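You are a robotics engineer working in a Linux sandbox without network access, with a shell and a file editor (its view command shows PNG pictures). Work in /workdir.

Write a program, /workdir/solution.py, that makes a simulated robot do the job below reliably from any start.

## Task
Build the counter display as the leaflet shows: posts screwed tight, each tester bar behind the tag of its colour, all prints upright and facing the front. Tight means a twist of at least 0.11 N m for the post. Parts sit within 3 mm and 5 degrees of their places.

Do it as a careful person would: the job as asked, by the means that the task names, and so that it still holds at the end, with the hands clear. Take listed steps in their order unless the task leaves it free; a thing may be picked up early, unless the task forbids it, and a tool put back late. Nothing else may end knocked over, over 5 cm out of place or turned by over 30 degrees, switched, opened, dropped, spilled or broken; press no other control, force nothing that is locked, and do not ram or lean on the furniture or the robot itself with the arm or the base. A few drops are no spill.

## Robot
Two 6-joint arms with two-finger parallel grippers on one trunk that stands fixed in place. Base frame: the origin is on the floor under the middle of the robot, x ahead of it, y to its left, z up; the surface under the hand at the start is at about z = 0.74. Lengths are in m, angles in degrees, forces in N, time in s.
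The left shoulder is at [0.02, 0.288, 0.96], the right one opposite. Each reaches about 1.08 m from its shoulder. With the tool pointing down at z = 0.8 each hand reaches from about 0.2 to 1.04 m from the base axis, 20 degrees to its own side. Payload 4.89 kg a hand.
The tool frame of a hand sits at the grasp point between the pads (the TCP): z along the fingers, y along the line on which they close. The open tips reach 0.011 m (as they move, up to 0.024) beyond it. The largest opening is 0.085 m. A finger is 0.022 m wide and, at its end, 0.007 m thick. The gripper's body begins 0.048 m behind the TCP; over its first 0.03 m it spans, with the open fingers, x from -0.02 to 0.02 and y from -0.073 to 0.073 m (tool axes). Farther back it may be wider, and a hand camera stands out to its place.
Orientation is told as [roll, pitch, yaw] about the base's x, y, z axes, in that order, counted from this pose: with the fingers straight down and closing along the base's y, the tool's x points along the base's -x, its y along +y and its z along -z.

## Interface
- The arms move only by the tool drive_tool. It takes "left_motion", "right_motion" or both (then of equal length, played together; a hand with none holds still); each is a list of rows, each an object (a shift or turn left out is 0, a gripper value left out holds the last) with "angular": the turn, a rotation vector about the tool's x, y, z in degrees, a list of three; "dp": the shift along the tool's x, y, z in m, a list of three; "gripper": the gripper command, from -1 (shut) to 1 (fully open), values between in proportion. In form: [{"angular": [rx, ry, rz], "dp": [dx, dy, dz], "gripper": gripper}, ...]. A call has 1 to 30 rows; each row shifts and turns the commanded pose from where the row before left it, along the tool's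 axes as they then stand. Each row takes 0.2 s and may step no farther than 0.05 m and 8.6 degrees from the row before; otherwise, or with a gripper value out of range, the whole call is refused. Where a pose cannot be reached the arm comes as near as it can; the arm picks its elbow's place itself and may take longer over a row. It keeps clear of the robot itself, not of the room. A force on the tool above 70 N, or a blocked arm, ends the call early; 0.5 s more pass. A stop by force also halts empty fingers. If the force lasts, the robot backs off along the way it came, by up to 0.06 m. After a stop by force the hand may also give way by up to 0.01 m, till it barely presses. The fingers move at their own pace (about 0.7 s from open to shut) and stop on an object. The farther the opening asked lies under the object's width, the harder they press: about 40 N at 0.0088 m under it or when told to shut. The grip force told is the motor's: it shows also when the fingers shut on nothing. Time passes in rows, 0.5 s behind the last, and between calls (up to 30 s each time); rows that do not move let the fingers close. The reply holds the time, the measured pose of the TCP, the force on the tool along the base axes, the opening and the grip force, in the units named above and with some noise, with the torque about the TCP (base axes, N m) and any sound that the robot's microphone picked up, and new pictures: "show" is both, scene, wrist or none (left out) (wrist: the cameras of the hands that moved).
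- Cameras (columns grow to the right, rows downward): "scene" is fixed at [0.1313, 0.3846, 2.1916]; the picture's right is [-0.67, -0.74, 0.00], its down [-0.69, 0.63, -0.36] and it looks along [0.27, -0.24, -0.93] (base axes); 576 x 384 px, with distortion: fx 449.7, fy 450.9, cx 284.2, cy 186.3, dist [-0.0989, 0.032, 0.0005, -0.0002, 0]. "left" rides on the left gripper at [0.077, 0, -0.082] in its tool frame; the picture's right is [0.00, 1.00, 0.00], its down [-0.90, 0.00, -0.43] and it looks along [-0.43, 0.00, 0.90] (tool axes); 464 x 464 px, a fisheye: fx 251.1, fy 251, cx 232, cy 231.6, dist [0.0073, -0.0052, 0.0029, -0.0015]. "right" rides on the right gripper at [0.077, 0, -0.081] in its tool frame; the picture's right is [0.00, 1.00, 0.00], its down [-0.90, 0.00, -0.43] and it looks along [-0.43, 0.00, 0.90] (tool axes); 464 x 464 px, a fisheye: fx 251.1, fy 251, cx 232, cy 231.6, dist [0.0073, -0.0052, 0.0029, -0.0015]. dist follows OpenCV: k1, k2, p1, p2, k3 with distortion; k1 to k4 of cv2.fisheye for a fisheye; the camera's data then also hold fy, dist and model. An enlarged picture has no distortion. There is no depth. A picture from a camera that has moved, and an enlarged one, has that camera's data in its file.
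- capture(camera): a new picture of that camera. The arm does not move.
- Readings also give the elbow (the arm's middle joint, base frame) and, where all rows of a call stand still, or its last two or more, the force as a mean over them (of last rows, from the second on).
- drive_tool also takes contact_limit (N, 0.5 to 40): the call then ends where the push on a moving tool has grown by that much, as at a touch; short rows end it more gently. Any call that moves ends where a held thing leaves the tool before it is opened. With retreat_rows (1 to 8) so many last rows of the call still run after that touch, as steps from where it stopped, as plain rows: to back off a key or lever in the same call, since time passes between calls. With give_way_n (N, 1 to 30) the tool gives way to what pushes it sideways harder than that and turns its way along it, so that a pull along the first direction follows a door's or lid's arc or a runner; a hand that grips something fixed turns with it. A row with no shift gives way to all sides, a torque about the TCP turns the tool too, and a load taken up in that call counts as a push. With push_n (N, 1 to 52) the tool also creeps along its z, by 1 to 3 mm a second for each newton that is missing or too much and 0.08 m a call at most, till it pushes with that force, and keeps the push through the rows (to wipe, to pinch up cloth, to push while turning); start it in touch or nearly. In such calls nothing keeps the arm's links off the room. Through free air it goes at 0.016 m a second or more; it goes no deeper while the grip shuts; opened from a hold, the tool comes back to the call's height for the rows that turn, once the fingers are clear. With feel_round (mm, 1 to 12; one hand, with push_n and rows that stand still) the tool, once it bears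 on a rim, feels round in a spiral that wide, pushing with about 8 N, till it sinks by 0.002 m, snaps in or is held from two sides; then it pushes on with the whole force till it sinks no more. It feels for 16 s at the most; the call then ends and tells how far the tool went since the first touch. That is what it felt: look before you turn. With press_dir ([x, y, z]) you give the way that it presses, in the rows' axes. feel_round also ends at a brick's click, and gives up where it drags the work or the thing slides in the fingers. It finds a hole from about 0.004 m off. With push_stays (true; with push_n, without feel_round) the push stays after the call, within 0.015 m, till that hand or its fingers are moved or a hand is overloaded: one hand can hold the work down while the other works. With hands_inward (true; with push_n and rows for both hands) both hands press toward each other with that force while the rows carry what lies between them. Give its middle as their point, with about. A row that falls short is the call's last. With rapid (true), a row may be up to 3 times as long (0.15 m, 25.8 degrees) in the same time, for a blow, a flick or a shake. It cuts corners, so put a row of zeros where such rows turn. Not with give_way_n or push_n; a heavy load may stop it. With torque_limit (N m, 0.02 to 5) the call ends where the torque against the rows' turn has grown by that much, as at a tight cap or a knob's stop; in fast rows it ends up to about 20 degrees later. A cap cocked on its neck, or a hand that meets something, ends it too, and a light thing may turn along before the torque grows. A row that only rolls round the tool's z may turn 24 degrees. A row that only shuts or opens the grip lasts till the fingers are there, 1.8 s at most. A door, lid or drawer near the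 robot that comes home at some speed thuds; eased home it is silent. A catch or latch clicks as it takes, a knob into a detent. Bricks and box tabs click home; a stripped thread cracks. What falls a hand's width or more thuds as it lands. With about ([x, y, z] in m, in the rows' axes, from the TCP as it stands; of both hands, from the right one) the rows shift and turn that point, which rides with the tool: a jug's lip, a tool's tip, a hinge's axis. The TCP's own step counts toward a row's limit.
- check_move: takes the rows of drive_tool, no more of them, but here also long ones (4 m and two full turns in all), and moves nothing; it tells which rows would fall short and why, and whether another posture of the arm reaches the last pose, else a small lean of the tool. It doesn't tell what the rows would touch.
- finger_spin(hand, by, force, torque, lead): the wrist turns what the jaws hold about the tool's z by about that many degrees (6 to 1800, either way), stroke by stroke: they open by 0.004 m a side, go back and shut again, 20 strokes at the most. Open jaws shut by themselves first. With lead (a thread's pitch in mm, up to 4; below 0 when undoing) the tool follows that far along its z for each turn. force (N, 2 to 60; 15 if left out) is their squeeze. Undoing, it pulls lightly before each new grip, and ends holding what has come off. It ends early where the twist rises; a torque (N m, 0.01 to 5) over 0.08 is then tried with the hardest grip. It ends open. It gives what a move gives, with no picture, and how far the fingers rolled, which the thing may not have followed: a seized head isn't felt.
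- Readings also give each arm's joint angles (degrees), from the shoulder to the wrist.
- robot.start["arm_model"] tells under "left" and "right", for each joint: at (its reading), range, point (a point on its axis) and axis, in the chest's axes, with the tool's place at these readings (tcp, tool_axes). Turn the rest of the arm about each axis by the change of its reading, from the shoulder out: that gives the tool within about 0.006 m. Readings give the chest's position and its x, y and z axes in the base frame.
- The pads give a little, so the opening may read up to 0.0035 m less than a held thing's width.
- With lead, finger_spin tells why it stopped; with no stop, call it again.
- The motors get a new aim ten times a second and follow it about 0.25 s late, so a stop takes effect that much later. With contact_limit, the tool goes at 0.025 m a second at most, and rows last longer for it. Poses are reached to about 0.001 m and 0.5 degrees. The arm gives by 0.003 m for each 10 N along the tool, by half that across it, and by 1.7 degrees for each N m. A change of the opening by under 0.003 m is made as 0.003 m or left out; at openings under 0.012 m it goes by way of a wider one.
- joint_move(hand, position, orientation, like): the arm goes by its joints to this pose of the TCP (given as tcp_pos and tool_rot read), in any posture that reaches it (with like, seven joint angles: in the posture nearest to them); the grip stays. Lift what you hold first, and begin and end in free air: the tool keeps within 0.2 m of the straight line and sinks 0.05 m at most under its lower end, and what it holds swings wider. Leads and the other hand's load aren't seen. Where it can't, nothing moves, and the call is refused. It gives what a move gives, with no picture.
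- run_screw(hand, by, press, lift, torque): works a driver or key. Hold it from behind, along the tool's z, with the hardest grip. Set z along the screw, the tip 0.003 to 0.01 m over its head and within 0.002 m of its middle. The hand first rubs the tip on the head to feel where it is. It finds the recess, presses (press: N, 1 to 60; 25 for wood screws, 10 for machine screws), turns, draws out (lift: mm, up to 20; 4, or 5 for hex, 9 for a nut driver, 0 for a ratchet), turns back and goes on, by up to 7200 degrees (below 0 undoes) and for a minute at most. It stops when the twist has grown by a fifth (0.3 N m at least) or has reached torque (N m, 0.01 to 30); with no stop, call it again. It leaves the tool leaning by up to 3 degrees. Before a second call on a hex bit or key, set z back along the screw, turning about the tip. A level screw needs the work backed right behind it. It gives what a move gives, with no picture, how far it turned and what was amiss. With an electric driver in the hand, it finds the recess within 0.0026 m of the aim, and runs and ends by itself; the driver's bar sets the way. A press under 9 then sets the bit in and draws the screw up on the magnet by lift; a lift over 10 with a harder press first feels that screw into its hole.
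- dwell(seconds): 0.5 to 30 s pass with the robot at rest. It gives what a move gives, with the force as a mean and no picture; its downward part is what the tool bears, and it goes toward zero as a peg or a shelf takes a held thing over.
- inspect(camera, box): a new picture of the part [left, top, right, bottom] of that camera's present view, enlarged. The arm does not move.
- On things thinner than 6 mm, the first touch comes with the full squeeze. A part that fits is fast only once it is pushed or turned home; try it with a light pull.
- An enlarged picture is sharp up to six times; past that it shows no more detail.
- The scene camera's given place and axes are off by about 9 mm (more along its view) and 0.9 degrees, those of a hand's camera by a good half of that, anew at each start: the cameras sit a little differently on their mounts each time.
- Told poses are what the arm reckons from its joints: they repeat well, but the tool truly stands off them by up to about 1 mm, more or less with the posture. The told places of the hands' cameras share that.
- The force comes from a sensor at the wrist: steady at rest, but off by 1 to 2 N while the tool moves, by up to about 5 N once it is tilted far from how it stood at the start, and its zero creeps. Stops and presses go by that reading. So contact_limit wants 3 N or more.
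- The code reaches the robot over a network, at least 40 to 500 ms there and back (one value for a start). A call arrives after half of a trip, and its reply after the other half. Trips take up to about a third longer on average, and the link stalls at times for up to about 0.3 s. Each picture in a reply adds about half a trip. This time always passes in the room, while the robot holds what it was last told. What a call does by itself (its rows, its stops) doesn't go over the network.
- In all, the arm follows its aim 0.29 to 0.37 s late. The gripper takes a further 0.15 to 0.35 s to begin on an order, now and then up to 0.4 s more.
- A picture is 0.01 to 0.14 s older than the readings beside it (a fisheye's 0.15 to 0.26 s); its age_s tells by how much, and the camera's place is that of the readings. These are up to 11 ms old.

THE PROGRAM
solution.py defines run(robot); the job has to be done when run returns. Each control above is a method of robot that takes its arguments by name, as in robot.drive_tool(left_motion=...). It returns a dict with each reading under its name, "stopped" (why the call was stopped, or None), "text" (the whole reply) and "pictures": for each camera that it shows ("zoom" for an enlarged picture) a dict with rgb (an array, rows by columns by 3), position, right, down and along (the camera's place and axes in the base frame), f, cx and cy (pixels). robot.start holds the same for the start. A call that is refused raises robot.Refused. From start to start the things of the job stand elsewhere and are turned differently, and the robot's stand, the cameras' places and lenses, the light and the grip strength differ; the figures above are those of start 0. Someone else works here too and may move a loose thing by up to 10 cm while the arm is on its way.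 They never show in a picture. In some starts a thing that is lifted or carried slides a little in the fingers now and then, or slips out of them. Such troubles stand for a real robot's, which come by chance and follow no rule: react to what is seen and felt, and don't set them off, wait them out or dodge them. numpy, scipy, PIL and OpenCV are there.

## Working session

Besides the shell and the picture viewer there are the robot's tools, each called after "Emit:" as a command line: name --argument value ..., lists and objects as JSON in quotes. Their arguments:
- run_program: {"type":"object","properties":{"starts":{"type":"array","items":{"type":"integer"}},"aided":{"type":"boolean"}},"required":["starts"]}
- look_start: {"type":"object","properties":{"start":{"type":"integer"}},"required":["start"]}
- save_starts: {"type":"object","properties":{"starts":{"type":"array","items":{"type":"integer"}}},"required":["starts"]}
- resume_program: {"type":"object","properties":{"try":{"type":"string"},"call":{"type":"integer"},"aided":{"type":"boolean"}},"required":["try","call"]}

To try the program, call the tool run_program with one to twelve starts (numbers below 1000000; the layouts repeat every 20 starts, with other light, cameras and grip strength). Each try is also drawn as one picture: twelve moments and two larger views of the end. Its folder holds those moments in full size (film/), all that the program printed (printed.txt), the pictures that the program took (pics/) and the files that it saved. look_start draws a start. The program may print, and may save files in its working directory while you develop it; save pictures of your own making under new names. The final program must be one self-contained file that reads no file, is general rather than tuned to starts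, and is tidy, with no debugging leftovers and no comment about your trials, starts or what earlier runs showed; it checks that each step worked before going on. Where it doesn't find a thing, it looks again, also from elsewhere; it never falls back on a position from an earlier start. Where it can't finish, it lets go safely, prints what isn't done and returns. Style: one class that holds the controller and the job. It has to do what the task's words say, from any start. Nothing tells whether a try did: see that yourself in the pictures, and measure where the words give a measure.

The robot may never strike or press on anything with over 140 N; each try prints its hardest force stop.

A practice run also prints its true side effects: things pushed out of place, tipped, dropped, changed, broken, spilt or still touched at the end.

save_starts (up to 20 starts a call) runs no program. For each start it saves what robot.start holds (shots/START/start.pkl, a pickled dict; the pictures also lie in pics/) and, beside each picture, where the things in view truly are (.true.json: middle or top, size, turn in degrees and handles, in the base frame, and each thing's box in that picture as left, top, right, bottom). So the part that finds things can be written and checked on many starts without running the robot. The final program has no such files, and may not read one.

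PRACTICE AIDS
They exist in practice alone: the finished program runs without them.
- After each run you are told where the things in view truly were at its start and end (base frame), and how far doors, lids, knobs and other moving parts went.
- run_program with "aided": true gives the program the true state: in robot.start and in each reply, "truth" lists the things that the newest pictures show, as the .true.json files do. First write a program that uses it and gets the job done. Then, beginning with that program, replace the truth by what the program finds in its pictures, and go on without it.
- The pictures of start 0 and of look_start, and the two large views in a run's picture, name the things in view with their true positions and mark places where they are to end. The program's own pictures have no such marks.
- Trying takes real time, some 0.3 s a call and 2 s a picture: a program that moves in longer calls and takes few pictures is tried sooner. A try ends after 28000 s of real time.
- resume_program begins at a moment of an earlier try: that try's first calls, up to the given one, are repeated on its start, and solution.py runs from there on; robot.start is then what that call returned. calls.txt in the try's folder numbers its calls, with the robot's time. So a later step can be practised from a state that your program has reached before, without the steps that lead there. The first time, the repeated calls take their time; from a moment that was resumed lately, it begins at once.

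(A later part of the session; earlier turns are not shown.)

```bash
cd /workdir; cat src/f_grasp.py
```

```text
    # ------------------------------------------------------------------ choosing grasps

    def place(self, part):
        """Where the part goes when it is put in; a post stands on its thread until it is screwed down."""
        return part.carrier.pose @ frame(THREAD * Z * (part.kind == "post")) @ part.seat

    def hover(self, part):
        """Where the part is held to line it up: over its place, or before it if it would hide the posts."""
        return self.place(part) @ frame(np.array([-45 * (part.kind == "header"), 0, FITS[part.kind][0] + 18]) * MM)

    def alternatives(self, part, picking):
        """Turns of the part that make no difference to a grasp, or that the closing jaws make up for."""
        if part.kind == "post":
            return frame(turn=np.arange(0, 360, 30)[:, None] * DEG * Z), np.zeros(12)
        leans = np.array([0, 4, -4, 8, -8] if picking and part.kind == "shelf" else [0])
        middle = frame(part.shape.middle)
        return middle @ frame(turn=leans[:, None] * DEG * Y) @ inverse(middle), np.abs(leans) * 0.2

    def released(self, grasp):
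        return max(grasp.width + 0.005, 0.0125)

    def options(self, hand, part, grasps, picking, shift=0 * Z):
        """For each grasp, its cost where the part is picked up or put in, and the part's best turn for it."""
        pose = frame(shift) @ part.pose if picking else self.place(part)
        turns, extra = self.alternatives(part, picking)
        floor = carry(pose, part.shape.corners)[:, 2].min()
        obstacles = joined([self.obstacles(part), boxes_of([(0, 2, -2, 2, 0, floor)], 1)])
        tools = pose @ turns[:, None] @ np.array([grasp.tool for grasp in grasps])
        widths = np.array([grasp.width + 0.008 if picking else self.released(grasp) for grasp in grasps])
        costs = np.full(tools.shape[:2], np.inf)
        for width in set(widths):
            some = tools[:, widths == width].reshape(-1, 4, 4)
            path = [some, some @ frame(-0.03 * Z), some @ frame(-STANDOFF * Z), frame(0.04 * Z) @ some]
            gaps = np.min([self.clearance(hand, poses, width, obstacles) for poses in path], axis=0)
            _, roll, housings = self.arm(hand, some)
            cost = (4 * (1 + some[:, 2, 2]) + 120 * np.maximum(0.003 - gaps, 0) + np.maximum(np.abs(roll) - 1.4, 0)
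                    + 6 * np.maximum(np.linalg.norm(housings[:, 2] - HUB[hand], axis=1) - 0.74, 0)
                    + 10 * np.maximum(-SIDE[hand] * some[:, 1, 3] - 0.22, 0))
            costs[:, widths == width] = np.where(gaps > 0.3 * MM, cost, np.inf).reshape(len(turns), -1)
        costs += extra[:, None]
        return costs.min(0), turns[costs.argmin(0)]

    def plan_pick(self, part):
        """The hand, the grasp and the part's turn with which it is best taken to its place, or else to a freer spot."""
        grasps, obstacles = self.grasps[part.kind], self.obstacles(part)
        picks = {hand: self.options(hand, part, grasps, True) for hand in SIDE}
        puts = {hand: self.options(hand, part, grasps, False) for hand in SIDE}
        choices = [(grasp.cost + picks[hand][0][i] + min(puts[hand][0][i], 9) + 0.3 * part.tried.count((hand, i)), hand, i)
                   for hand in SIDE for i, grasp in enumerate(grasps) if picks[hand][0][i] < np.inf]
        for aside, (cost, hand, i) in itertools.product((False, True), sorted(choices)[:60]):
            grasp, turn = grasps[i], picks[hand][1][i]
            tool = part.pose @ turn @ grasp.tool
            if aside:
                onward = frame(0.05 * Z) @ part.pose @ turn
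            elif puts[hand][0][i] < np.inf:
                onward = self.hover(part) @ puts[hand][1][i]
            else:
                onward = self.plan_handover(hand, part, grasp, puts[OTHER[hand]][0])[0]
            if (onward is not None
                    and self.route(hand, self.tool(hand), tool @ frame(-STANDOFF * Z), grasp.width + 0.02, self.obstacles())
                    and self.route(hand, frame(0.03 * Z) @ tool, onward @ grasp.tool, grasp.width, obstacles,
                                   self.load(part, inverse(grasp.tool)))):
                self.log("  plan", part.name, hand, "cost %.1f" % cost, "ASIDE" * aside, "width", grasp.width, "along", grasp.tool[:3, 2].round(2), (grasp.tool[:3, 3] / MM).round())  #DEV
                part.tried.append((hand, i))
                return hand, grasp, turn
        self.drag(part)
        raise RuntimeError(f"no hand could take the {part.name} where it lay")

    def plan_drag(self, part):
        """A hand, the pose in which its shut jaws bear on the part, and a shift that makes the part fit to be taken."""
        obstacles, (boxes, half) = self.obstacles(part), self.load(part, part.pose)
        bulk = np.prod(half, axis=1).argmax()
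        run = boxes[bulk, :3, half[bulk].argmax()] * half[bulk].max()
        leans = frame(turn=np.vstack([0 * Z, 15 * DEG * ring(8), 30 * DEG * ring(8)]))
        turns = (leans[:, None] @ frame(turn=np.arange(24)[:, None] * 15 * DEG * Z) @ DOWN).reshape(-1, 4, 4)
        tips = (fingertip(0) + 0.01 * (1 - turns[:, 2:3, 2] ** 2)) * turns[:, :3, 2]
        for share, length, way in itertools.product((0, 0.7, -0.7), (0.015, 0.025, 0.045, 0.07, 0.12), ring(16)):
            steps = frame(np.linspace(0, length, 7)[:, None] * way + 0.004 * Z)
            gaps = box_gaps(steps[:, None] @ boxes, half, *obstacles).min(1)
            if gaps.min() < min(gaps[0], 0) - MM:
                continue
            above = boxes[bulk, :3, 3] + share * run + Z
            tools = frame(above - Z * min(ray_box(above, -Z, *box) for box in zip(boxes, half)) - tips) @ turns
            path = [step @ tools for step in steps[::2]] + [tools @ frame(-STANDOFF * Z)]
            for hand in sorted(SIDE, key=lambda hand: -SIDE[hand] * above[1]):
                free = np.min([self.clearance(hand, poses, 0, obstacles) for poses in path], axis=0)
                if free.max() > MM and all(self.options(hand, part, self.grasps[part.kind], True, far * way)[0].min() < 8
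                                           for far in (length, 0.75 * length)):
                    return hand, tools[np.argmax(np.minimum(free, 0.005) - 0.01 * turns[:, 2, 2] - (free < MM))], length * way
        raise RuntimeError(f"no hand can get at the {part.name}")

    def drag(self, part):
        """Draws a part that the jaws can't get round into the open, under their tips."""
        hand, tool, shift = self.plan_drag(part)
        self.log("  DRAG", part.name, hand, (shift / MM).round(), tool[:3, 2].round(2))  #DEV
        self.park(OTHER[hand])
        self.grip(hand, 0)
        self.travel(hand, tool @ frame(-STANDOFF * Z))
        self.drive(hand, tool @ frame(-0.015 * Z), tool @ frame(0.012 * Z), step=0.003, contact_limit=5)
        self.drive(hand, frame(shift) @ self.aim[hand], step=0.003, push_n=6)
        self.back_off(hand)
        part.pose, part.lost = frame(shift) @ part.pose, True

    def plan_handover(self, giver, part, grasp, puts):
        """The part's pose in the air and the other hand's grasp, given that hand's costs at the place."""
        taker, grasps = OTHER[giver], self.grasps[part.kind]
        poses, half = gripper_boxes(grasp.width + 0.008)
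        giving = joined([(tool @ poses, half) for tool in (grasp.tool, grasp.tool @ frame(-0.03 * Z))])
        spots = frame([(x, -0.03, self.table + z) for x in (0.45, 0.55) for z in (0.3, 0.38)])
        turns = frame(turn=Rotation.random(700, random_state=1).as_rotvec()) @ frame(-part.shape.middle)
        airs = (spots[:, None] @ turns).reshape(-1, 4, 4)
        costs, obstacles = puts + [other.cost for other in grasps], self.obstacles(part)
        for i in np.argsort(costs)[:np.isfinite(costs).sum()]:
            other = grasps[i]
            poses, half = gripper_boxes(other.width + 0.016)
            backed = other.tool @ frame(-np.array([0, 0.03, STANDOFF])[:, None] * Z)
            if other.tool[:3, 2] @ grasp.tool[:3, 2] > 0.4 or box_gaps(backed[:, None] @ poses, half, *giving).min() < 0.002:
                continue
            tools = {giver: airs @ grasp.tool, taker: airs @ other.tool}
            worth = 0
            for hand, tool in tools.items():
                good, roll, housings = self.arm(hand, tool)
                good &= self.arm(hand, tool @ frame(-STANDOFF * Z))[0]
                aside = (SIDE[hand] * (housings[..., 1] + 0.03)).min(1)
                worth = worth + np.where(good & (aside > 0.03), 5 * aside - tool[:, 2, 2] - 0.3 * np.abs(roll), -np.inf)
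            best = np.argsort(-worth)[:min(40, np.isfinite(worth).sum())]
            gaps = np.minimum(self.clearance(giver, tools[giver][best], grasp.width, obstacles, self.load(part, inverse(grasp.tool))),
                              self.clearance(taker, tools[taker][best], 0.085, obstacles))
            if (gaps > 0.025).any():
                return airs[best[gaps > 0.025][0]], other
        return None, None

    # ------------------------------------------------------------------ taking and giving

    def stand_off(self, hand, part, grasp, tool):
        """Opens the jaws as far as there is room round the grasp and brings the hand in line with it."""
        obstacles = joined([self.obstacles(part)] + self.other_arm(hand))
        widths = np.minimum(grasp.width + np.array([0.02, 0.014, 0.008]), 0.085)
        gaps = [min(self.clearance(hand, tool[None], width, obstacles)[0], 0.004) for width in widths]
        self.grip(hand, widths[np.argmax(np.array(gaps) > max(gaps) - MM)])
        self.travel(hand, tool @ frame(-STANDOFF * Z))

    def back_off(self, hand, distance=STANDOFF):
        self.drive(hand, self.aim[hand] @ frame(-distance * Z), step=0.015)

    def advance(self, hand, part, tool):
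        """Brings the open jaws round the part, or backs off and raises if they meet something."""
        for way in ([tool @ frame(-0.04 * Z), tool], [tool]):
            self.drive(hand, *way, step=0.005, contact_limit=6)
            if self.offset(hand, tool) < 0.003:
                return
            self.log("  !advance", self.state["stopped"], *[(v / MM).round(1) for v in difference(self.tool(hand), tool)], self.state[hand + "_force"])  #DEV
        self.drive(hand, tool @ frame(-STANDOFF * Z), step=0.015)
        raise RuntimeError(f"the {hand} hand met something on its way to the {part.name}")

    def shut_on(self, hand, part, grasp, pose):
        """Shuts the jaws on the part at this pose, or backs off and raises if they don't hold it."""
        opening = self.width(hand)
        self.grip(hand, 0)
        self.log("  shut", hand, self.width(hand), self.state[hand + "_finger_force"], self.state[hand + "_force"])  #DEV
        if abs(self.width(hand) - grasp.width) > 0.0035 or self.state[hand + "_finger_force"] < 5:
            self.grip(hand, opening)
            self.back_off(hand)
            raise RuntimeError(f"the jaws didn't close on the {part.name}")
        self.held[hand], part.grasp, part.hold = part, grasp, inverse(self.tool(hand)) @ pose

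    def let_go(self, hand, width):
        self.held[hand] = None
        self.grip(hand, width)
        self.back_off(hand)

    def approach(self, part, plan):
        """Brings open jaws round a part at rest, after a last look at it; gives the hand, grasp and turn."""
        for _ in range(5):
            if part.lost:
                self.locate(part)
            hand, grasp, turn = plan(part)
            self.park(OTHER[hand])
            self.stand_off(hand, part, grasp, part.pose @ turn @ grasp.tool)
            expected, views = part.pose, self.close_views(hand, carry(part.pose, part.shape.corners))
            self.keep("approach", views, part=part.name)  #DEV
            part.lost = not self.follow(part, views)
            if not part.lost and self.apart(part, part.pose, expected) < 0.008:
                self.advance(hand, part, part.pose @ turn @ grasp.tool)
                return hand, grasp, turn
        raise RuntimeError(f"the {part.name} isn't seen clearly from near by")

    def pick(self, part):
        """Takes the part and lifts it out of its stand; gives the hand that holds it."""
        if part.lost:
            self.locate(part)
        if not part.before:
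            self.watch(part)
        try:
            hand, grasp, turn = self.approach(part, self.plan_pick)
            self.shut_on(hand, part, grasp, part.pose @ turn)
        except RuntimeError:
            part.doubts += [] if part.lost else [self.middle(part)]
            part.lost = True
            raise
        self.move_clear(hand, 0.03, unit(np.vstack([Z, Z + ring(8), Z + 3 * ring(8)])) if part.askew else Z[None], 0)
        return hand

    def hand_over(self, giver, part):
        """Passes the part to the other hand, in a grasp with which that can put it in."""
        taker = OTHER[giver]
        self.park(taker)
        self.follow_hold(part, self.close_views(giver, carry(part.pose, part.shape.corners)))
        given = Record(tool=inverse(part.hold), width=part.grasp.width)
        pose, grasp = self.plan_handover(giver, part, given, self.options(taker, part, self.grasps[part.kind], False)[0])
        if pose is None:
            self.set_down(giver)
            raise RuntimeError(f"the {part.name} can't be passed to the {taker} hand")
        self.travel(giver, pose @ given.tool)
        self.follow_hold(part, self.close_views(giver, carry(part.pose, part.shape.corners)))
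        self.stand_off(taker, part, grasp, part.pose @ grasp.tool)
        self.keep("handover", self.close_views(taker, carry(part.pose, part.shape.corners)), part=part.name)  #DEV
        self.advance(taker, part, part.pose @ grasp.tool)
        self.shut_on(taker, part, grasp, part.pose)
        self.let_go(giver, min(given.width + 0.008, 0.085))
        self.park(giver)

    def set_down(self, hand):
        """Lays what the hand holds on a free spot of the table and lets go."""
        part, base = self.held[hand], self.base.pose[:3, 3]
        spots = [base + (x, y, 0) for x in np.arange(-0.08, 0.3, 0.04) for y in np.arange(-0.4, 0.5, 0.04)]
        tools = []
        for rest, yaw in itertools.product(self.rests(part, True), np.arange(4) * np.pi / 2):
            pose = frame(turn=yaw * Z) @ frame(-self.middle(part, rest) * (1, 1, 0)) @ rest
            tools.extend(frame(np.array(spots) * (1, 1, 0) + 0.03 * Z) @ pose @ inverse(part.hold))
        tools = np.array(tools)
        gaps = self.clearance(hand, tools, self.width(hand) + 0.02, self.surroundings(hand), self.load(part, part.hold))
        cost = np.linalg.norm(tools[:, :3, 3] - self.tool(hand)[:3, 3], axis=1) + tools[:, 2, 2] - 50 * gaps
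        self.travel(hand, *tools[cost.argsort()[:40:5]])
        self.drive(hand, frame(-0.04 * Z) @ self.aim[hand], step=0.003, contact_limit=5)
        self.let_go(hand, min(self.width(hand) + 0.012, 0.085))
        part.askew = True
```

```bash
cd /workdir; cat src/g_job.py src/z_dev.py src/y_tail.py; cat tmp/make.py tmp/sub.py
```

```text
    # ------------------------------------------------------------------ putting parts in

    def line_up(self, hand, part, turn, wary):
        """Holds the part over its place, if wary before it first, and measures both; gives the tool's last pose."""
        earlier = []
        for attempt in range(not wary, 7):
            tool = self.hover(part) @ turn @ inverse(part.hold)
            if not attempt:
                self.travel(hand, frame((-0.055, 0, 0.045)) @ tool, tool)
            elif self.offset(hand, tool) > 0.015:
                self.travel(hand, tool)
            else:
                self.drive(hand, tool, step=0.01)
            views = self.close_views(hand, carry(np.array([part.pose, self.place(part)]), part.shape.corners).reshape(-1, 3))
            self.keep("hover", views, part=part.name, hand=hand)  #DEV
            in_hand = self.follow_hold(part, views)
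            if not self.follow(part.carrier, earlier + views):
                earlier = []
                self.locate(self.base)
                self.park(OTHER[hand])
            elif self.apart(part, part.pose, self.hover(part) @ turn) < 0.004 and (in_hand or attempt > 1):
                return self.place(part) @ turn @ inverse(part.hold)
            elif not attempt:
                earlier = views
        raise RuntimeError(f"the {part.name} can't be lined up with its place")

    def lower_in(self, hand, part, goal, pecks):
        """Lowers the part gently, trying the likeliest spots in turn; tells whether it went in."""
        depth, bite, *play = np.multiply(FITS[part.kind], MM)
        axes, grid = part.carrier.pose[:3, :2], np.stack(np.meshgrid(*[np.linspace(-6, 6, 61)] * 2), -1) * MM
        belief = (1 + ((grid / (0.4 * MM + 0.7 * np.array(play))) ** 2).sum(2)) ** -2.0
        rim = depth + 0.016
        for _ in range(pecks):
            chance = cv2.GaussianBlur(belief, (0, 0), play[0] / (0.3 * MM), sigmaY=play[1] / (0.3 * MM))
            offset = grid.reshape(-1, 2)[chance.argmax()]
            aim = frame(axes @ offset) @ goal
            self.drive(hand, frame((rim + 0.0015) * Z) @ aim, step=0.005)
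            self.drive(hand, frame(-0.014 * Z) @ aim, step=0.0015, contact_limit=4)
            miss = difference(goal, self.tool(hand))[0]
            self.log("  peck", (offset / MM).round(1), (miss / MM).round(1), self.state[hand + "_force"])  #DEV
            if 0.0025 < miss[2] < depth - bite:
                self.drive(hand, frame(-(miss[2] + 0.004) * Z) @ self.aim[hand], step=0.002, contact_limit=10)
                miss = difference(goal, self.tool(hand))[0]
                self.log("  push", (miss / MM).round(1), self.state[hand + "_force"])  #DEV
            if miss[2] < 0.5 * depth:
                return True
            if miss[2] > depth + 0.004:
                part.hold = inverse(self.tool(hand)) @ frame((depth - miss[2]) * Z) @ part.pose
                break
            rim = max(miss[2], depth - 0.001)
            belief *= 1 - 0.85 * np.exp(-(((grid - miss @ axes) / play) ** 4).sum(2))
            if miss[2] < depth - 0.002:
                self.drive(hand, frame((rim - miss[2]) * Z) @ self.aim[hand], step=0.005)
        self.drive(hand, frame(0.015 * Z) @ self.aim[hand], step=0.005)
        return False

    def put_in(self, hand, part, turn):
        """Puts the held part into its seat and lets go."""
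        self.park(OTHER[hand])
        self.sabotage(hand, part, turn)  #DEV
        for pecks in (5, 9, 16):
            goal = self.line_up(hand, part, turn, pecks > 5 or part.kind in ("cheek", "shelf"))
            if self.lower_in(hand, part, goal, pecks):
                self.let_go(hand, self.released(part.grasp))
                return
        raise RuntimeError(f"the {part.name} doesn't go into its seat")

    def mishaps(self, part):
        """Poses in which the part may be amiss: on the rim of its seat with both ends or one, or back to front."""
        depth, half = FITS[part.kind][0] * MM, part.shape.corners.max(0)
        along = np.eye(3)[half[:2].argmax()]
        ends = frame(np.outer([1, -1], along * half))
        tilts = frame(turn=np.outer([1, -1], np.cross(Z, along)) * depth / (2 * along @ half))
        cocked = list(ends @ tilts @ inverse(ends)) * (part.kind != "post")
        backward = [frame(turn=np.pi * Z)] * (part.kind in ("shelf", "header"))
        return part.pose @ np.array([frame(depth * Z)] + cocked + backward)

    def verdict(self, part, view):
        """The best score of a placed part at its place in one picture, and the best pose and score off it."""
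        before = part.carrier.pose
        self.follow(part.carrier, [view])
        sights, home, astray = self.sights([view], part), 0, (part.pose, 0)
        for start in (part.pose, *self.mishaps(part)):
            pose, score = self.settle(part, start, sights, 1, 1, 1, 1)
            shifts = carry(pose, part.shape.corners) - carry(part.pose, part.shape.corners)
            if np.abs([*shifts[:, 2], *shifts.mean(0) / 2, shifts.max() / 8]).max() < 0.4 * FITS[part.kind][0] * MM:
                home = max(home, score)
            elif score > astray[1]:
                astray = pose, score
        self.log("  seated %s %.2f %.2f" % (part.name, home, astray[1]), self.change(part, part.pose, astray[0]), self.error(part, part.pose))  #DEV
        self.put(part.carrier, before)
        return home, astray

    def seated(self, hand, part, raised):
        """Whether pictures from the side show the part, let go of, at its place or so far above it."""
        part.pose, part.placed, part.hand = part.carrier.pose @ frame(raised * Z) @ part.seat, True, hand
        facing, distance, views, verdicts = Y if part.kind == "cheek" else X, 0.19 + 0.3 * part.shape.size, [], []
        self.grip(hand, 0.085)
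        for count, least, lead in ((1, SEEN, 0.03), (2, SEEN, 0), (3, MAYBE, -0.04)):
            views = self.viewpoints(hand, carry(part.pose, part.shape.corners), distance, count, facing, views)
            if not views:
                raise RuntimeError(f"the {part.name} can't be looked at")
            self.keep("seated", views[-1:], part=part.name)  #DEV
            verdicts.append(self.verdict(part, views[-1]))
            home, off = np.mean([(home, astray[1]) for home, astray in verdicts], axis=0)
            if home > max(least, off + lead):
                return self.read_print(part, views)
        part.pose = max((astray for _, astray in verdicts), key=lambda fit: fit[1])[0]
        part.lost, part.askew = off < FOUND, True
        return False

    def plan_spin(self, post):
        """The hand and turn that take the post straight from above."""
        upright = [g for g in self.grasps["post"] if g.tool[2, 2] < -0.999][:1]
        options = {hand: self.options(hand, post, upright, True) for hand in SIDE}
        hand = min(SIDE, key=lambda hand: options[hand][0][0] - 2 * SIDE[hand] * post.pose[1, 3])
        if options[hand][0][0] == np.inf:
            raise RuntimeError("no hand reaches the post from above")
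        return hand, upright[0], options[hand][1][0]

    def screw_down(self, post):
        """Turns a post that stands on its stud until it is tight, and checks that it has come down."""
        hand = self.approach(post, self.plan_spin)[0]
        for _ in range(5):
            self.state = self.robot.finger_spin(hand=hand, by=1800, lead=1.25, torque=TWIST)
            self.log("  spin", self.state.get("fingers rolled"), self.state["stopped"], self.tool(hand)[:3, 3].round(4))  #DEV
            tight = "rose to the torque" in (self.state["stopped"] or "")
            if tight:
                break
        self.aim[hand] = self.tool(hand)
        self.let_go(hand, 0.045)
        if not (self.seated(hand, post, 0) and tight):
            post.placed = not post.lost
            raise RuntimeError("the post isn't down and tight")

    # ------------------------------------------------------------------ the job

    def install(self, part):
        """Takes one part on from wherever it is until it sits in its place."""
        if self.base.lost:
            self.locate(self.base)
        if not part.placed:
            hand = self.holder(part) or self.pick(part)
            for _ in SIDE:
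                costs, turns = self.options(hand, part, [part.grasp], False)
                if costs[0] < np.inf:
                    break
                self.hand_over(hand, part)
                hand = OTHER[hand]
            self.put_in(hand, part, turns[0])
            if not self.seated(hand, part, THREAD * (part.kind == "post")):
                part.placed = False
                raise RuntimeError(f"the {part.name} doesn't sit in its place")
        if part.kind == "post":
            self.screw_down(part)
        if part.carrier is self.base:
            self.built.members.append(part)
            self.built.shape = assemble([(self.base.shape, 0 * Z)]
                                        + [(t.shape, t.seat[:3, 3] / MM) for t in self.built.members[1:]])

    def review(self):
        """Looks once more at the parts that a falling one may have knocked out of their seats."""
        for part in self.things[1:]:
            if part.placed and part.kind not in ("cheek", "post"):
                part.placed = self.seated(part.hand, part, 0)
        self.shaken = False

    def choose(self, part):
        """Gives this place the one of its like parts that lies nearest to it."""
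        alike = [p for p in self.things if p.name == part.name and not (p.placed or p.lost)]
        other = min(alike, key=lambda p: np.linalg.norm(self.middle(p) - self.place(part)[:3, 3]), default=part)
        part.pose, part.lost, other.pose, other.lost = other.pose, other.lost, part.pose, part.lost

    def persist(self, tries, step, *arguments):
        """Carries out a step, beginning it again after each mishap; raises if it can't be done."""
        for remaining in reversed(range(tries)):
            try:
                return step(*arguments)
            except (RuntimeError, self.robot.Refused) as trouble:
                self.log("  TROUBLE", trouble)  #DEV
                self.troubles = getattr(self, "troubles", 0) + 1 + 2 * ("nowhere" in str(trouble))  #DEV
                if self.troubles > 5 and self.DROP and step == self.install and arguments[0].kind in ("tag", "bar", "post"):  #DEV
                    self.log("  GIVEN UP", arguments[0].name); arguments[0].given_up = 1; self.troubles = 0; return self.leave()  #DEV
                if self.troubles > 7: raise  #DEV
                if not remaining:
                    raise

    def leave(self):
        """Lets go of everything safely and takes both hands out of the way."""
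        for hand in sorted(SIDE, key=lambda hand: self.held[hand] is not None):
            try:
                if self.held[hand]:
                    self.set_down(hand)
                self.park(hand)
            except (RuntimeError, self.robot.Refused) as trouble:
                print(f"The {hand} hand stays where it is: {trouble}.")

    def build(self):
        waiting = self.things[1:]
        self.keep("start", self.first_view.values())  #DEV
        try:
            self.persist(3, self.find_base)
            self.persist(3, self.survey)
            for _ in range(2 * len(waiting)):
                if not waiting:
                    return
                self.log("==", waiting[0].name)  #DEV
                self.choose(waiting[0])
                self.persist(10, self.install, waiting[0])
                if self.shaken:
                    self.persist(3, self.review)
                waiting = [part for part in self.things[1:] if not part.placed]
                waiting = [part for part in waiting if not getattr(part, "given_up", 0)]  #DEV
            raise RuntimeError("parts keep leaving their seats")
        except (RuntimeError, self.robot.Refused) as trouble:
            print(f"Stopped: {trouble}. Not done:", ", ".join(part.name for part in waiting))
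        finally:
            self.leave()
            self.finish()  #DEV
#DEV{
    def log(self, *args):
        np.set_printoptions(suppress=True)
        import re
        text = re.sub(r" +", " ", " ".join(map(str, args))).replace("[ ", "[").replace(" ]", "]")
        self.lines = getattr(self, "lines", []) + [text]
        with open("log.txt", "a") as f:
            print("%4.0f" % self.state["clock"], text, file=f)

    DROP = 1

    def sabotage(self, hand, part, turn):
        if getattr(part, "dropped", False) or np.random.default_rng().random() >= self.DROP:
            return
        part.dropped, self.troubles = True, 0
        goal = self.hover(part) @ turn @ inverse(part.hold)
        way = self.route(hand, self.tool(hand), goal, self.width(hand), self.surroundings(hand), self.load(part, part.hold))
        if way:
            way = np.concatenate([between(a, b, np.linspace(0, 1, 2 + int(np.linalg.norm(a[:3, 3] - b[:3, 3]) / 0.02))[1:]) for a, b in zip([self.tool(hand)] + way, way)])
            self.drive(hand, *way[:np.random.default_rng().integers(2, len(way) + 1)])
            self.log("  DROP", part.name, self.brief(part, part.pose))
            self.held[hand], part.lost = None, True
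            self.shaken |= np.linalg.norm((self.middle(part) - self.base.pose[:3, 3])[:2]) < 0.22 and (part.kind == "header" or part.name == "oat tag")
            self.grip(hand, self.width(hand) + 0.004)
            self.grip(hand, 0)
            raise RuntimeError("dropped on purpose")

    def finish(self):
        import time
        print("cpu %.0f pecks %d" % (time.process_time(), sum("peck" in l for l in self.lines)), *[l for l in self.lines if "TROUBLE" in l or "!stop" in l][:6])

    def truth(self, kind):
        names = dict(base="display base", cheek="stepped cheek", post="post", shelf="display shelf", tag="scent tag", bar="tester soap bar", header="header sign")
        return [t for t in self.robot.truth if t["name"] == names[kind]]

    def error(self, part, pose):
        T = self.truth(part.kind)
        if not T:
            return ""
        m = self.middle(part, pose)
        t = min(T, key=lambda t: np.linalg.norm(t["centre"] - m))
        return "| err %s y%s t%s" % (((m - t["centre"]) / MM).round(1), t["yaw"], t["tilt"])

    def brief(self, part, pose):
        if pose is None:
            return ""
        return "%s %s" % ((self.middle(part, pose) / MM).round(1), Rotation.from_matrix(pose[:3, :3]).as_rotvec(degrees=True).round(1))

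    def change(self, part, a, b):
        return "%s %s" % (((self.middle(part, b) - self.middle(part, a)) / MM).round(1), np.degrees(difference(a, b)[1]).round(1))

    def keep(self, name, views, **more):
        import pickle
        data = [dict(hand=v.hand, picture=v.raw, tool=v.tool, width=v.width) for v in views]
        with open("keep.pkl", "ab") as f:
            pickle.dump(dict(name=name, clock=self.state["clock"], views=data, mount=dict(self.mount), wood=dict(self.wood), table=self.table,
                             things=[dict(kind=t.kind, colour=t.colour, pose=t.pose, hold=t.hold, placed=t.placed, lost=t.lost) for t in self.things],
                             truth=self.robot.truth, **more), f)
#DEV}


def run(robot):
    DisplayBuilder(robot).build()
import glob,re,sys
s=''.join(open(f).read() for f in sorted(glob.glob('/workdir/src/[a-h]_*.py'))+['/workdir/src/z_dev.py','/workdir/src/y_tail.py'])
if 'final' in sys.argv:
    s=re.sub(r'#DEV\{.*?#DEV\}\n','',s,flags=re.S); s=''.join(l for l in s.splitlines(True) if '#DEV' not in l)
open('/workdir/solution.py','w').write(s); compile(s,'s','exec'); print(len(s.splitlines()),'lines')
def sub(f,a,b,n=1):
    s=open(f).read(); assert s.count(a)>=1,(f,a); assert n==0 or s.count(a)==n,(f,a,s.count(a)); open(f,'w').write(s.replace(a,b))
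A,B,C,D,E_,F,G,Z=['/workdir/src/'+x for x in ('a_head.py','b_motion.py','c_vision.py','d_fit.py','e_find.py','f_grasp.py','g_job.py','z_dev.py')]
```

```bash
cd /workdir; cat tmp/dev.py; echo ----; cat tmp/t40.py; echo ----; cat tmp/t47.py; ls runs | tail -5; nproc; free -g
```

```text
import pickle,numpy as np,time,sys,os,cv2,glob
from types import SimpleNamespace as NS
from lib import R2rpy
np.set_printoptions(precision=2,suppress=True,linewidth=200)
import types
S=types.ModuleType('S')
exec(compile(''.join(open(f).read() for f in sorted(glob.glob('/workdir/src/[a-h]_*.py'))+['/workdir/src/z_dev.py']),'all','exec'),S.__dict__)
def records(run):
    out=[]
    with open(f'/workdir/runs/{run}/keep.pkl','rb') as f:
        while 1:
            try: out.append(pickle.load(f))
            except EOFError: return out
def state(v):
    h=v['hand']; return {h+'_tcp_pos':v['tool'][:3,3],h+'_tool_rot':R2rpy(v['tool'][:3,:3]),h+'_grip_width':v['width']}
def builder(R):
    st={'clock':0,'pictures':{v['hand']:v['picture'] for v in R[0]['views']}}
    for v in R[0]['views']: st.update(state(v))
    b=S.DisplayBuilder(NS(start=st)); b.keep=lambda *a,**k:0; return b
def views(b,r):
    o=[]
    for v in r['views']:
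        b.state={**b.state,**state(v)}; o.append(b.view_of(v['hand'],v['picture']))
    return o
def draw(b,view,items,sc=1,gain=True):
    im=view.raw['rgb'][...,::-1].copy()
    if gain: im=np.clip(im*(190/np.percentile(im,97)),0,255).astype(np.uint8)
    im=cv2.resize(im,None,fx=sc,fy=sc,interpolation=cv2.INTER_CUBIC)
    for part,pose in items:
        sight=b.sights([view],part)[0]; eye=view.camera[:3,3]
        P,_,_,sh,_=S.outline(part.shape,pose,eye); px,_,_,free=b.sample(sight,P)
        for u in ((px+.5)*sc-.5)[sh&free&b.unhidden(part.shape,pose,eye)]: cv2.circle(im,(int(u[0]*16),int(u[1]*16)),11,(0,0,255),-1,cv2.LINE_AA,4)
    return im[::-1,::-1].copy()
def tile(ims,cols,out='/workdir/tmp/a.png'):
    ims=list(ims)
    while len(ims)%cols: ims.append(ims[0]*0)
    cv2.imwrite(out,np.vstack([np.hstack(ims[i:i+cols]) for i in range(0,len(ims),cols)]))
def true_parts(b,T):
    """things with poses from the truth list"""
    names={'stepped cheek':'cheek','post':'post','display shelf':'shelf','scent tag':'tag','tester soap bar':'bar','header sign':'header'}
    T=sorted([t for t in T if t['name'] in names],key=lambda t:(t['name'],t['centre'][0])); out=[]; n={}
    for t in T:
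        k=names[t['name']]; i=n[k]=n.get(k,-1)+1
        p=b.thing(k,{'tag':['charcoal','rose','oat','mint'],'bar':['oat','mint','charcoal','rose']}.get(k,[None]*4)[i])
        tilt=t['tilt'] if k=='header' and t['tilt']>45 else 0
        p.pose=S.frame(t['centre'],[0,0,np.radians(t['yaw']+90)])@S.frame(turn=[0,-np.radians(tilt),0])@S.frame(-p.shape.middle); p.truth=t; out.append(p)
    return out
def restore(b,r):
    b.mount=r['mount']; b.table=r['table']
    for t,d in zip(b.things,r['things']): t.pose,t.hold,t.placed,t.lost=d['pose'],d['hold'],d['placed'],d.get('lost',False)
    return [t for t in b.things if t.name==r.get('part')]
_restore=restore
def restore(b,r):
    o=_restore(b,r); key=tuple(t.placed and t.carrier is b.base for t in b.things)
    if getattr(b,'key',None)!=key:
        b.key=key; b.built.members=[b.base]+[t for t,k in zip(b.things,key) if k]
        b.built.shape=S.assemble([(b.base.shape,0*S.Z)]+[(t.shape,t.seat[:3,3]/S.MM) for t in b.built.members[1:]])
    return o
def held(b,r):
    """the part that a hover or seated record is about"""
    P=restore(b,r); return [p for p in P if p.placed][-1] if r['name']=='seated' else [p for p in P if not p.placed][0]
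----
from dev import *
R=records('028_start101'); b=builder(R); b.log=lambda *a: print(*a)
def setup(name,mid,rv,k=0):
    r=[r for r in R if r['name']=='again' and r['part']==name][k]
    p=[p for p in restore(b,r) if not p.placed][0]
    o=S.frame(b.base.pose[:3,3]); b.wall=o[1,3]+.62; ko=S.boxes_of(S.KEEP_OUT); b.room[1:]=[(o@ko[0],ko[1])]
    for h in S.SIDE: b.state.update(state(dict(hand=h,tool=S.frame(S.PARKING[h])@S.DOWN,width=.085))); b.skew[h]=np.eye(4)
    p.pose=S.frame(np.array(mid)/1000,np.radians(rv))@S.frame(-p.shape.middle); p.lost=False
    return p
if __name__=='__main__':
  for a in [('mint tag',(539.5,-50.9,751),(-14.2,89.3,-13.7)),('charcoal tag',(419.5,-192.7,751.9),(67.5,62.8,-67.5)),('header',(599.6,60.1,803.7),(0.1,.1,.5))]:
    p=setup(*a); print(p.name,'table',b.table,'base',b.base.pose[:3,3]*1000)
    G=b.grasps[p.kind]
    for h in S.SIDE:
        c=b.options(h,p,G,True)[0]; q=b.options(h,p,G,False)[0]
        print(h,len(G),np.isfinite(c).sum(),np.isfinite(q).sum(),[(G[i].width,G[i].tool[:3,2].round(2)) for i in np.nonzero(np.isfinite(c))[0]][:6])
----
from t40 import *
for a in [('mint tag',(539.5,-50.9,751),(-14.2,89.3,-13.7)),('charcoal tag',(419.5,-192.7,751.9),(67.5,62.8,-67.5)),('header',(599.6,60.1,803.7),(0.1,.1,.5)),('header',(599.6,129,803.7),(0.1,.1,.5))]:
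    r=[r for r in R if r['name']=='approach'][0]; restore(b,r); 
    racked=[(p.pose,*S.boxes_of([S.RACKS[p.kind]])) for p in b.things if p.kind in S.RACKS]; b.racks=[(p@x,h) for p,x,h in racked]
    p=setup(*a); print(p.name,len(b.grasps[p.kind]))
    b.drag=lambda p:0
    t=time.time()
    try: b.plan_pick(p)
    except RuntimeError as e: print(e)
    print('%.1fs'%(time.time()-t)); t=time.time()
    try: h,tool,sh=b.plan_drag(p); print('drag',h,tool[:3,2],tool[:3,1],tool[:3,3],sh*1000)
    except RuntimeError as e: print(e)
    print('%.1fs'%(time.time()-t))
print({k:len(v) for k,v in b.grasps.items()})
027_start99
028_start101
028_start106
029_start112
029_start113
2
               total        used        free      shared  buff/cache   available
Mem:               3           0           3           0           0           3
Swap:              0           0           0
```

```bash
cd /workdir; grep -n "DROP\|TROUBLE\|GIVEN\|==" runs/029_start112/log.txt | cut -c1-150 | head -90
```

```text
21: 216 == cheek
25: 288  DROP cheek [720.5 187.7 862.4] [0.2 -0. 0.5]
26: 290  TROUBLE dropped on purpose
51: 472 == cheek
55: 520  DROP cheek [719.9 61.3 935.8] [-0.1 0.4 0.3]
56: 523  TROUBLE dropped on purpose
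70: 648 == post
74: 702  DROP post [824.4 91. 921.6] [0. -0.1 29.9]
75: 706  TROUBLE dropped on purpose
99:1156  TROUBLE the post can't be lined up with its place
110:1334 == post
114:1381  DROP post [730.9 -264.3 979.] [0.5 0.2 14.4]
115:1384  TROUBLE dropped on purpose
131:1623 == shelf
135:1666  DROP shelf [653.8 241.5 888.8] [0.2 0.2 72.1]
136:1670  TROUBLE dropped on purpose
149:1787 == shelf
153:1830  DROP shelf [682.8 78.1 922.9] [1.1 0.1 19.5]
154:1833  TROUBLE dropped on purpose
167:1956 == mint tag
171:2001  DROP mint tag [714.7 -178.6 913.7] [-0. -0.1 0.1]
172:2004  TROUBLE dropped on purpose
176:2048  TROUBLE no hand can get at the mint tag
180:2114  TROUBLE no hand can get at the mint tag
184:2179  TROUBLE no hand can get at the mint tag
188:2246  TROUBLE no hand can get at the mint tag
192:2316  TROUBLE no hand can get at the mint tag
193:2316  GIVEN UP mint tag
194:2350 == rose tag
198:2392  DROP rose tag [657.9 -189.2 855.] [-0.1 0.1 -0.5]
199:2395  TROUBLE dropped on purpose
205:2538  TROUBLE no hand could take the rose tag where it lay
210:2618  TROUBLE no hand could take the rose tag where it lay
214:2660  TROUBLE no hand can get at the rose tag
218:2726  TROUBLE no hand can get at the rose tag
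222:2797  TROUBLE no hand can get at the rose tag
223:2797  GIVEN UP rose tag
224:2831 == charcoal tag
228:2870  DROP charcoal tag [685.2 -106.6 894.2] [-0.2 0.4 -0.3]
229:2873  TROUBLE dropped on purpose
242:3167  TROUBLE nowhere
254:3415  TROUBLE the jaws didn't close on the charcoal tag
261:3501  TROUBLE the jaws didn't close on the charcoal tag
262:3501  GIVEN UP charcoal tag
263:3506 == oat tag
267:3550  DROP oat tag [727. -171. 919.6] [0. 0.2 -0.1]
268:3554  TROUBLE dropped on purpose
311:3780  TROUBLE the oat tag doesn't sit in its place
332:3978 == mint bar
336:4027  DROP mint bar [694.8 44. 842.9] [-0.2 0.2 0.1]
337:4030  TROUBLE dropped on purpose
354:4155  TROUBLE the mint bar doesn't sit in its place
367:4271 == rose bar
371:4322  DROP rose bar [695.9 -84.5 877.1] [0.3 0.3 -0.3]
372:4325  TROUBLE dropped on purpose
385:4435 == charcoal bar
389:4477  DROP charcoal bar [702.5 -273.1 860.5] [-0.1 0.1 -0.5]
390:4481  TROUBLE dropped on purpose
405:4679 == oat bar
420:4833  TROUBLE the oat bar isn't seen clearly from near by
436:4995  TROUBLE the oat bar isn't seen clearly from near by
452:5151  TROUBLE the oat bar isn't seen clearly from near by
468:5310  TROUBLE the oat bar isn't seen clearly from near by
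484:5471  TROUBLE the oat bar isn't seen clearly from near by
485:5471  GIVEN UP oat bar
486:5478 == header
490:5518  DROP header [857.4 -152.1 1049.] [-0.3 -0. 7.4]
491:5521  TROUBLE dropped on purpose
500:5627  TROUBLE no free way for the right hand
```

```bash
cd /workdir; sed -n 167,332p runs/029_start112/log.txt | cut -c1-190 | grep -v "peck\|shut"
```

```text
1956 == mint tag
1974  plan mint tag right cost 0.3 width 0.006 along [0. -0. -1.] [0. 0. 39.]
1987  follow mint tag 0.82 [0.3 1.3 0.2] [0.1 0.1 -0.6] | err [-0.4 0.2 1.5] y-90.0 t0
2001  DROP mint tag [714.7 -178.6 913.7] [-0. -0.1 0.1]
2004  TROUBLE dropped on purpose
2022  unmoved 349 1.0
2048  trace mint tag 0.68 1508 [735.1 -207.4 752.4] [-93.1 -42.5 -103.5] | err [-0.9 -0.4 1.4] y138.0 t90
2048  print mint tag [-0.27 -1.77 1.24 -0.19]
2048  TROUBLE no hand can get at the mint tag
2089  unmoved 354 1.0
2114  trace mint tag 0.64 1539 [735.8 -207.3 751.8] [100.6 45.6 -97.2] | err [-0.2 -0.3 0.8] y138.0 t90
2114  print mint tag [1.35 -0.3 -0.3 -1.79]
2114  TROUBLE no hand can get at the mint tag
2155  unmoved 350 1.0
2179  trace mint tag 0.55 1507 [735.8 -207.5 752.1] [97.4 45.6 -100.3] | err [-0.2 -0.5 1.1] y138.0 t90
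2179  print mint tag [0.88 -0.3 -0.3 -1.86]
2179  TROUBLE no hand can get at the mint tag
2221  unmoved 350 1.0
2246  trace mint tag 0.51 1500 [735.8 -207.5 751.5] [102.1 46.6 -96.1] | err [-0.2 -0.5 0.5] y138.0 t90
2246  print mint tag [1.56 -0.3 -0.3 -2.17]
2246  TROUBLE no hand can get at the mint tag
2291  unmoved 352 1.0
2316  trace mint tag 0.41 1398 [736.2 -208. 751.7] [100.1 52.8 -100.2] | err [0.2 -1. 0.7] y138.0 t90
2316  print mint tag [1.49 -0.3 -0.3 -1.93]
2316  TROUBLE no hand can get at the mint tag
2316  GIVEN UP mint tag
2350 == rose tag
2366  plan rose tag right cost 0.3 width 0.006 along [0. -0. -1.] [0. 0. 39.]
2379  follow rose tag 0.76 [0.6 0.8 0.8] [0.1 0. 0.4] | err [-0.2 0.2 1.6] y-90.0 t0
2392  DROP rose tag [657.9 -189.2 855.] [-0.1 0.1 -0.5]
2395  TROUBLE dropped on purpose
2415  unmoved 282 0.98
2446  trace rose tag 0.09 669 [416.6 36.8 830.1] [-85.9 -30.7 33.1] | err [-264.4 264.8 59.1] y-34.0 t90
2495  trace rose tag 0.46 562 [681. -228.4 772.1] [43.6 -98.9 -99.1] | err [0. -0.4 1.1] y-34.0 t90
2495  print rose tag [-0.87 -0.52 0.16 -0.5]
2495  DRAG rose tag right [11. 11. 0.] [0.35 -0.35 -0.87]
2538  TROUBLE no hand could take the rose tag where it lay
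2556  unmoved 325 0.89
2580  trace rose tag 0.38 1712 [685.7 -222.8 771.5] [77.8 42.6 14.2] | err [-0.3 -0.8 0.5] y-142.0 t90
2580  print rose tag [2.49 -0.29 -0.3 -0.7]
2580  DRAG rose tag right [-6. 14. 0.] [0.35 -0.35 -0.87]
2618  TROUBLE no hand could take the rose tag where it lay
2636  unmoved 305 0.95
2660  trace rose tag 0.55 3310 [684.6 -208.4 751.1] [37. 88.8 -32.8] | err [-0.4 -0.4 0.1] y-134.0 t90
2660  print rose tag [0.72 -0.2 -0.3 -1.68]
2660  TROUBLE no hand can get at the rose tag
2703  unmoved 309 0.93
2726  trace rose tag 0.46 3629 [684.8 -208.7 752.4] [35.7 86.7 -32.9] | err [-0.2 -0.7 1.4] y-134.0 t90
2726  print rose tag [2.61 -0.3 -0.3 -1.71]
2726  TROUBLE no hand can get at the rose tag
2773  unmoved 308 0.94
2797  trace rose tag 0.43 3579 [684.6 -208.6 751.6] [36.9 84.6 -33.3] | err [-0.4 -0.6 0.6] y-134.0 t90
2797  print rose tag [2.21 -0.3 -0.3 -1.68]
2797  TROUBLE no hand can get at the rose tag
2797  GIVEN UP rose tag
2831 == charcoal tag
2847  plan charcoal tag right cost 0.3 width 0.006 along [0. -0. -1.] [0. 0. 39.]
2854  follow charcoal tag 0.58 [0.1 0.6 0.4] [-0.1 0.4 0.6] | err [-0.6 0.1 1.6] y-90.0 t0
2870  DROP charcoal tag [685.2 -106.6 894.2] [-0.2 0.4 -0.3]
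2873  TROUBLE dropped on purpose
2893  unmoved 359 0.78
2917  trace charcoal tag 0.23 199 [367.5 44.6 877.9] [-64.1 159. 6.7] | err [-317.5 252.6 126.9] y-134.0 t90
2965  trace charcoal tag 0.11 142 [351.1 182.9 755.6] [3.7 -0.8 19.1] | err [-333.9 390.9 4.6] y-134.0 t90
3009  trace charcoal tag 0.17 87 [425. -167.4 939.3] [-82. -37. 30.7] | err [-260. 40.6 188.3] y-134.0 t90
3046  search charcoal tag 0.30 [701.8 -217.6 763.5] [0. -0. 135.7]
3067  closer charcoal tag 0.32 [728.7 -241.6 763.1] [-0.1 -0.1 2.5]
3067  search charcoal tag 0.44 [710.1 -226.6 748.5] [102.5 -39.8 102.5]
3092  closer charcoal tag 0.37 [698. -219.8 765.2] [0. 0. -35.8]
3114  search charcoal tag 0.36 [702.8 -219.9 764.2] [0.1 -0.1 146.1]
3137  closer charcoal tag 0.34 [726.4 -239.7 765.8] [0. 0. -27.5]
3137  search charcoal tag 0.47 [708.2 -225. 751.7] [102.5 -39.3 103.1]
3167  closer charcoal tag 0.33 [694.5 -218.1 761.5] [0. -0. 127.]
3167  TROUBLE nowhere
3193  unmoved 360 0.77
3212  trace charcoal tag 0.17 355 [373.1 6.4 918.9] [28.3 8.9 30.7] | err [-311.9 214.4 167.9] y-134.0 t90
3258  trace charcoal tag 0.15 185 [351.7 227.1 755.3] [7.8 6.5 -6.8] | err [-333.3 435.1 4.3] y-134.0 t90
3303  trace charcoal tag 0.12 93 [351.6 -164.8 924.9] [-3. -3.9 -35.1] | err [-333.4 43.2 173.9] y-134.0 t90
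3339  search charcoal tag 0.31 [703.6 -219.2 763.8] [0. -0. 147.2]
3357  closer charcoal tag 0.00 
3357  search charcoal tag 0.46 [570.8 -218.1 746.5] [69.4 -69.2 69.4]
3384  closer charcoal tag 0.56 [571.2 -218.4 745.5] [-69.4 -69.2 -69.4]
3384  plan charcoal tag left cost 11.9 width 0.046 along [-1. 0. -0.] [20. 0. 22.]
3403  follow charcoal tag 0.43 [0.2 -0.9 -1.1] [0.1 -0. -0.1] | err [-113.6 -11.3 -6.7] y-134.0 t90
3415  TROUBLE the jaws didn't close on the charcoal tag
3440  unmoved 360 0.8
3466  trace charcoal tag 0.37 4795 [540.4 -286.5 775.1] [-9.9 -107.1 -140.4] | err [-143.6 -77.5 24.1] y-133.0 t90
3466  print charcoal tag [-0.15 -0.17 -0.3 0.36]
3466  plan charcoal tag right cost 11.2 width 0.006 along [0. 0.87 0.5] [0. -32. 5.]
3491  follow charcoal tag 0.43 [0. 4.9 1.2] [-0. -0.2 1.1] | err [-143.5 -72.7 25.3] y-133.0 t90
3501  TROUBLE the jaws didn't close on the charcoal tag
3501  GIVEN UP charcoal tag
3506 == oat tag
3524  plan oat tag right cost 0.3 width 0.006 along [0. -0. -1.] [0. 0. 39.]
3537  follow oat tag 0.74 [-0.3 1. 1.] [0.6 0.1 -1.6] | err [-0.9 -0.2 1.9] y-90.0 t0
3550  DROP oat tag [727. -171. 919.6] [0. 0.2 -0.1]
3554  TROUBLE dropped on purpose
3574  unmoved 269 0.55
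3598  trace oat tag 0.40 1184 [733.9 -215.3 762.1] [-17.9 -83.8 6.6] | err [-0.1 0.7 5.1] y83.0 t90
3598  print oat tag [-0.14 0.63 -0.72 -0.29]
3598  plan oat tag right cost 13.1 width 0.027 along [0.97 -0.26 0.] [-22. -10. 14.]
3624  follow oat tag 0.31 [-0.4 0. 0.] [0.6 1.4 -0.9] | err [-0.6 0.7 5.2] y83.0 t90
3633  hold oat tag 0.24 [-1.9 -0.6 -6.1] [2.2 -0.5 0.5] | err [-1.7 -1.2 -0.6] y81.0 t90
3642  hold oat tag 0.40 [1.4 0.9 -1.2] [-0.2 -0.3 0.] | err [1. 1.8 -1.1] y-15.0 t50
3673  hold oat tag 0.23 [0.1 -1.3 0.4] [0.2 0.9 0.1] | err [3.4 -1.8 1.3] y-104.0 t5
3673  follow shelf 0.58 [0.3 -0.3 -1.3] [-0.2 0.1 -0.1] | err [-0.2 -0.9 1.] y-90.0 t0
3698  hold oat tag 0.24 [-0.1 -0.5 1.4] [0.2 0.2 0.] | err [3. -2.4 2.7] y-104.0 t4
3698  follow shelf 0.50 [0.5 -0.6 -0.4] [0.1 -0.4 0.1] | err [0.2 -1.5 0.5] y-90.0 t0
3703  hold oat tag 0.25 [0.5 0.1 -0.9] [0.2 1.7 -0.1] | err [4.1 -1.9 2.2] y-104.0 t4
3703  follow shelf 0.53 [0.3 0.2 -0.2] [0.4 -0.1 0.3] | err [0.6 -1.3 0.3] y-90.0 t0
3741  hold oat tag 0.28 [-1. 0.4 -1.8] [0.5 0.7 0.4] | err [3.1 -1.7 -0.2] y-104.0 t2
3741  follow shelf 0.56 [0.5 0.3 -0.4] [-0.3 0. -0.2] | err [1.1 -1. -0.1] y-90.0 t0
3746  hold oat tag 0.28 [-0. 0.1 -8.5] [0.3 -0.1 -0.4] | err [2.8 -1.6 -7.7] y-105.0 t1
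3746  follow shelf 0.53 [-0.4 0. 0.4] [0. -0. -0.] | err [0.7 -1. 0.3] y-90.0 t0
3750  hold oat tag 0.24 [-0. 0.3 -0.3] [-0.1 0.2 0.3] | err [2.7 -1.7 -8.2] y-104.0 t1
3750  follow shelf 0.52 [0.2 0.2 -0.1] [0.1 -0. 0.1] | err [0.8 -0.8 0.1] y-90.0 t0
3768  follow shelf 0.59 [0.3 0.3 -0.] [0.1 -0.1 -0.3] | err [1.2 -0.6 0.1] y-90.0 t0
3768  seated oat tag 0.31 0.38 [2.4 -0.5 9.8] [0.1 -0.5 0.1] | err [2.9 -0.5 -10.3] y-104.0 t0
3774  follow shelf 0.56 [-0. -0.3 0.4] [-0. 0.1 -0.1] | err [0.8 -1.1 0.6] y-90.0 t0
3774  seated oat tag 0.23 0.27 [-0.4 -0.4 10.4] [0.4 0.4 -0.4] | err [2.8 -1.1 -9.7] y-104.0 t0
3780  follow shelf 0.54 [0.3 -0.5 0.2] [0. 0.1 -0.2] | err [1.1 -1.3 0.4] y-90.0 t0
3780  seated oat tag 0.26 0.39 [1.8 -0.5 11.2] [-1.6 0.7 -2.6] | err [3. -1.3 -9.9] y-104.0 t0
3780  TROUBLE the oat tag doesn't sit in its place
3808  unmoved 310 0.66
3832  trace oat tag 0.21 3016 [701.6 -262.1 851.3] [-53.9 -0.8 0.9] | err [17.6 -53.1 100.3] y-133.0 t90
3876  trace oat tag 0.62 346 [735.3 -85.3 866.7] [-0.3 -0.2 -14.9] | err [0.3 -1.3 1.7] y-104.0 t0
3876  print oat tag [0.45 -0.3 -0.3 -0.32]
3876  plan oat tag left cost 0.1 width 0.006 along [0. -0. -1.] [0. 0. 39.]
3910  follow oat tag 0.64 [-0.2 -0.1 -0.5] [0.2 0.5 -0.] | err [0. -1.3 1.2] y-104.0 t0
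3922  hold oat tag 0.53 [-0.4 -0.1 -0.4] [-0.4 -0.3 0.3] | err [1.1 -1.6 -0.1] y-90.0 t0
3922  follow shelf 0.66 [-0.2 -0.3 0.4] [0.1 0. 0.] | err [0.6 -1.1 0.6] y-90.0 t0
3942  follow shelf 0.65 [0.4 -0.4 -0.2] [0.1 -0. -0.4] | err [1. -1.5 0.3] y-90.0 t0
3942  seated oat tag 0.53 0.32 [-0.1 0.3 10.2] [-0.1 -0.5 -0.1] | err [0.7 -1.5 0.8] y-90.0 t0
3942  print oat tag [0.8 -0.75 -0.75 -0.77]
3948  follow base 0.59 [0.5 -0.3 -1.4] [0.4 -0.3 -0.] | err [-0.4 -2.3 0.4] y-90.0 t0
3948  seated shelf 0.71 0.52 [-0.3 -0.1 2.5] [-1.3 -0.1 0.] | err [0.6 -1.4 0.8] y-90.0 t0
3962  follow base 0.51 [-0.5 0.1 -1.4] [0.4 -0.3 -0.] | err [-1.3 -1.9 0.4] y-90.0 t0
3962  seated shelf 0.56 0.36 [-0.3 -0.4 0.3] [-0.1 -0. 179.9] | err [-1.5 -1. 0.9] y-90.0 t0
3978  follow shelf 0.63 [0.8 -0.5 -1.6] [0. -0.1 -0.5] | err [0.3 -1.1 0.7] y-90.0 t0
3978  seated oat tag 0.52 0.39 [0.5 -0.1 10.6] [0.1 1.4 0.2] | err [-0.3 -0.8 1.5] y-90.0 t0
3978  print oat tag [0.71 -1.55 -1.56 -1.57]
3978 == mint bar
```

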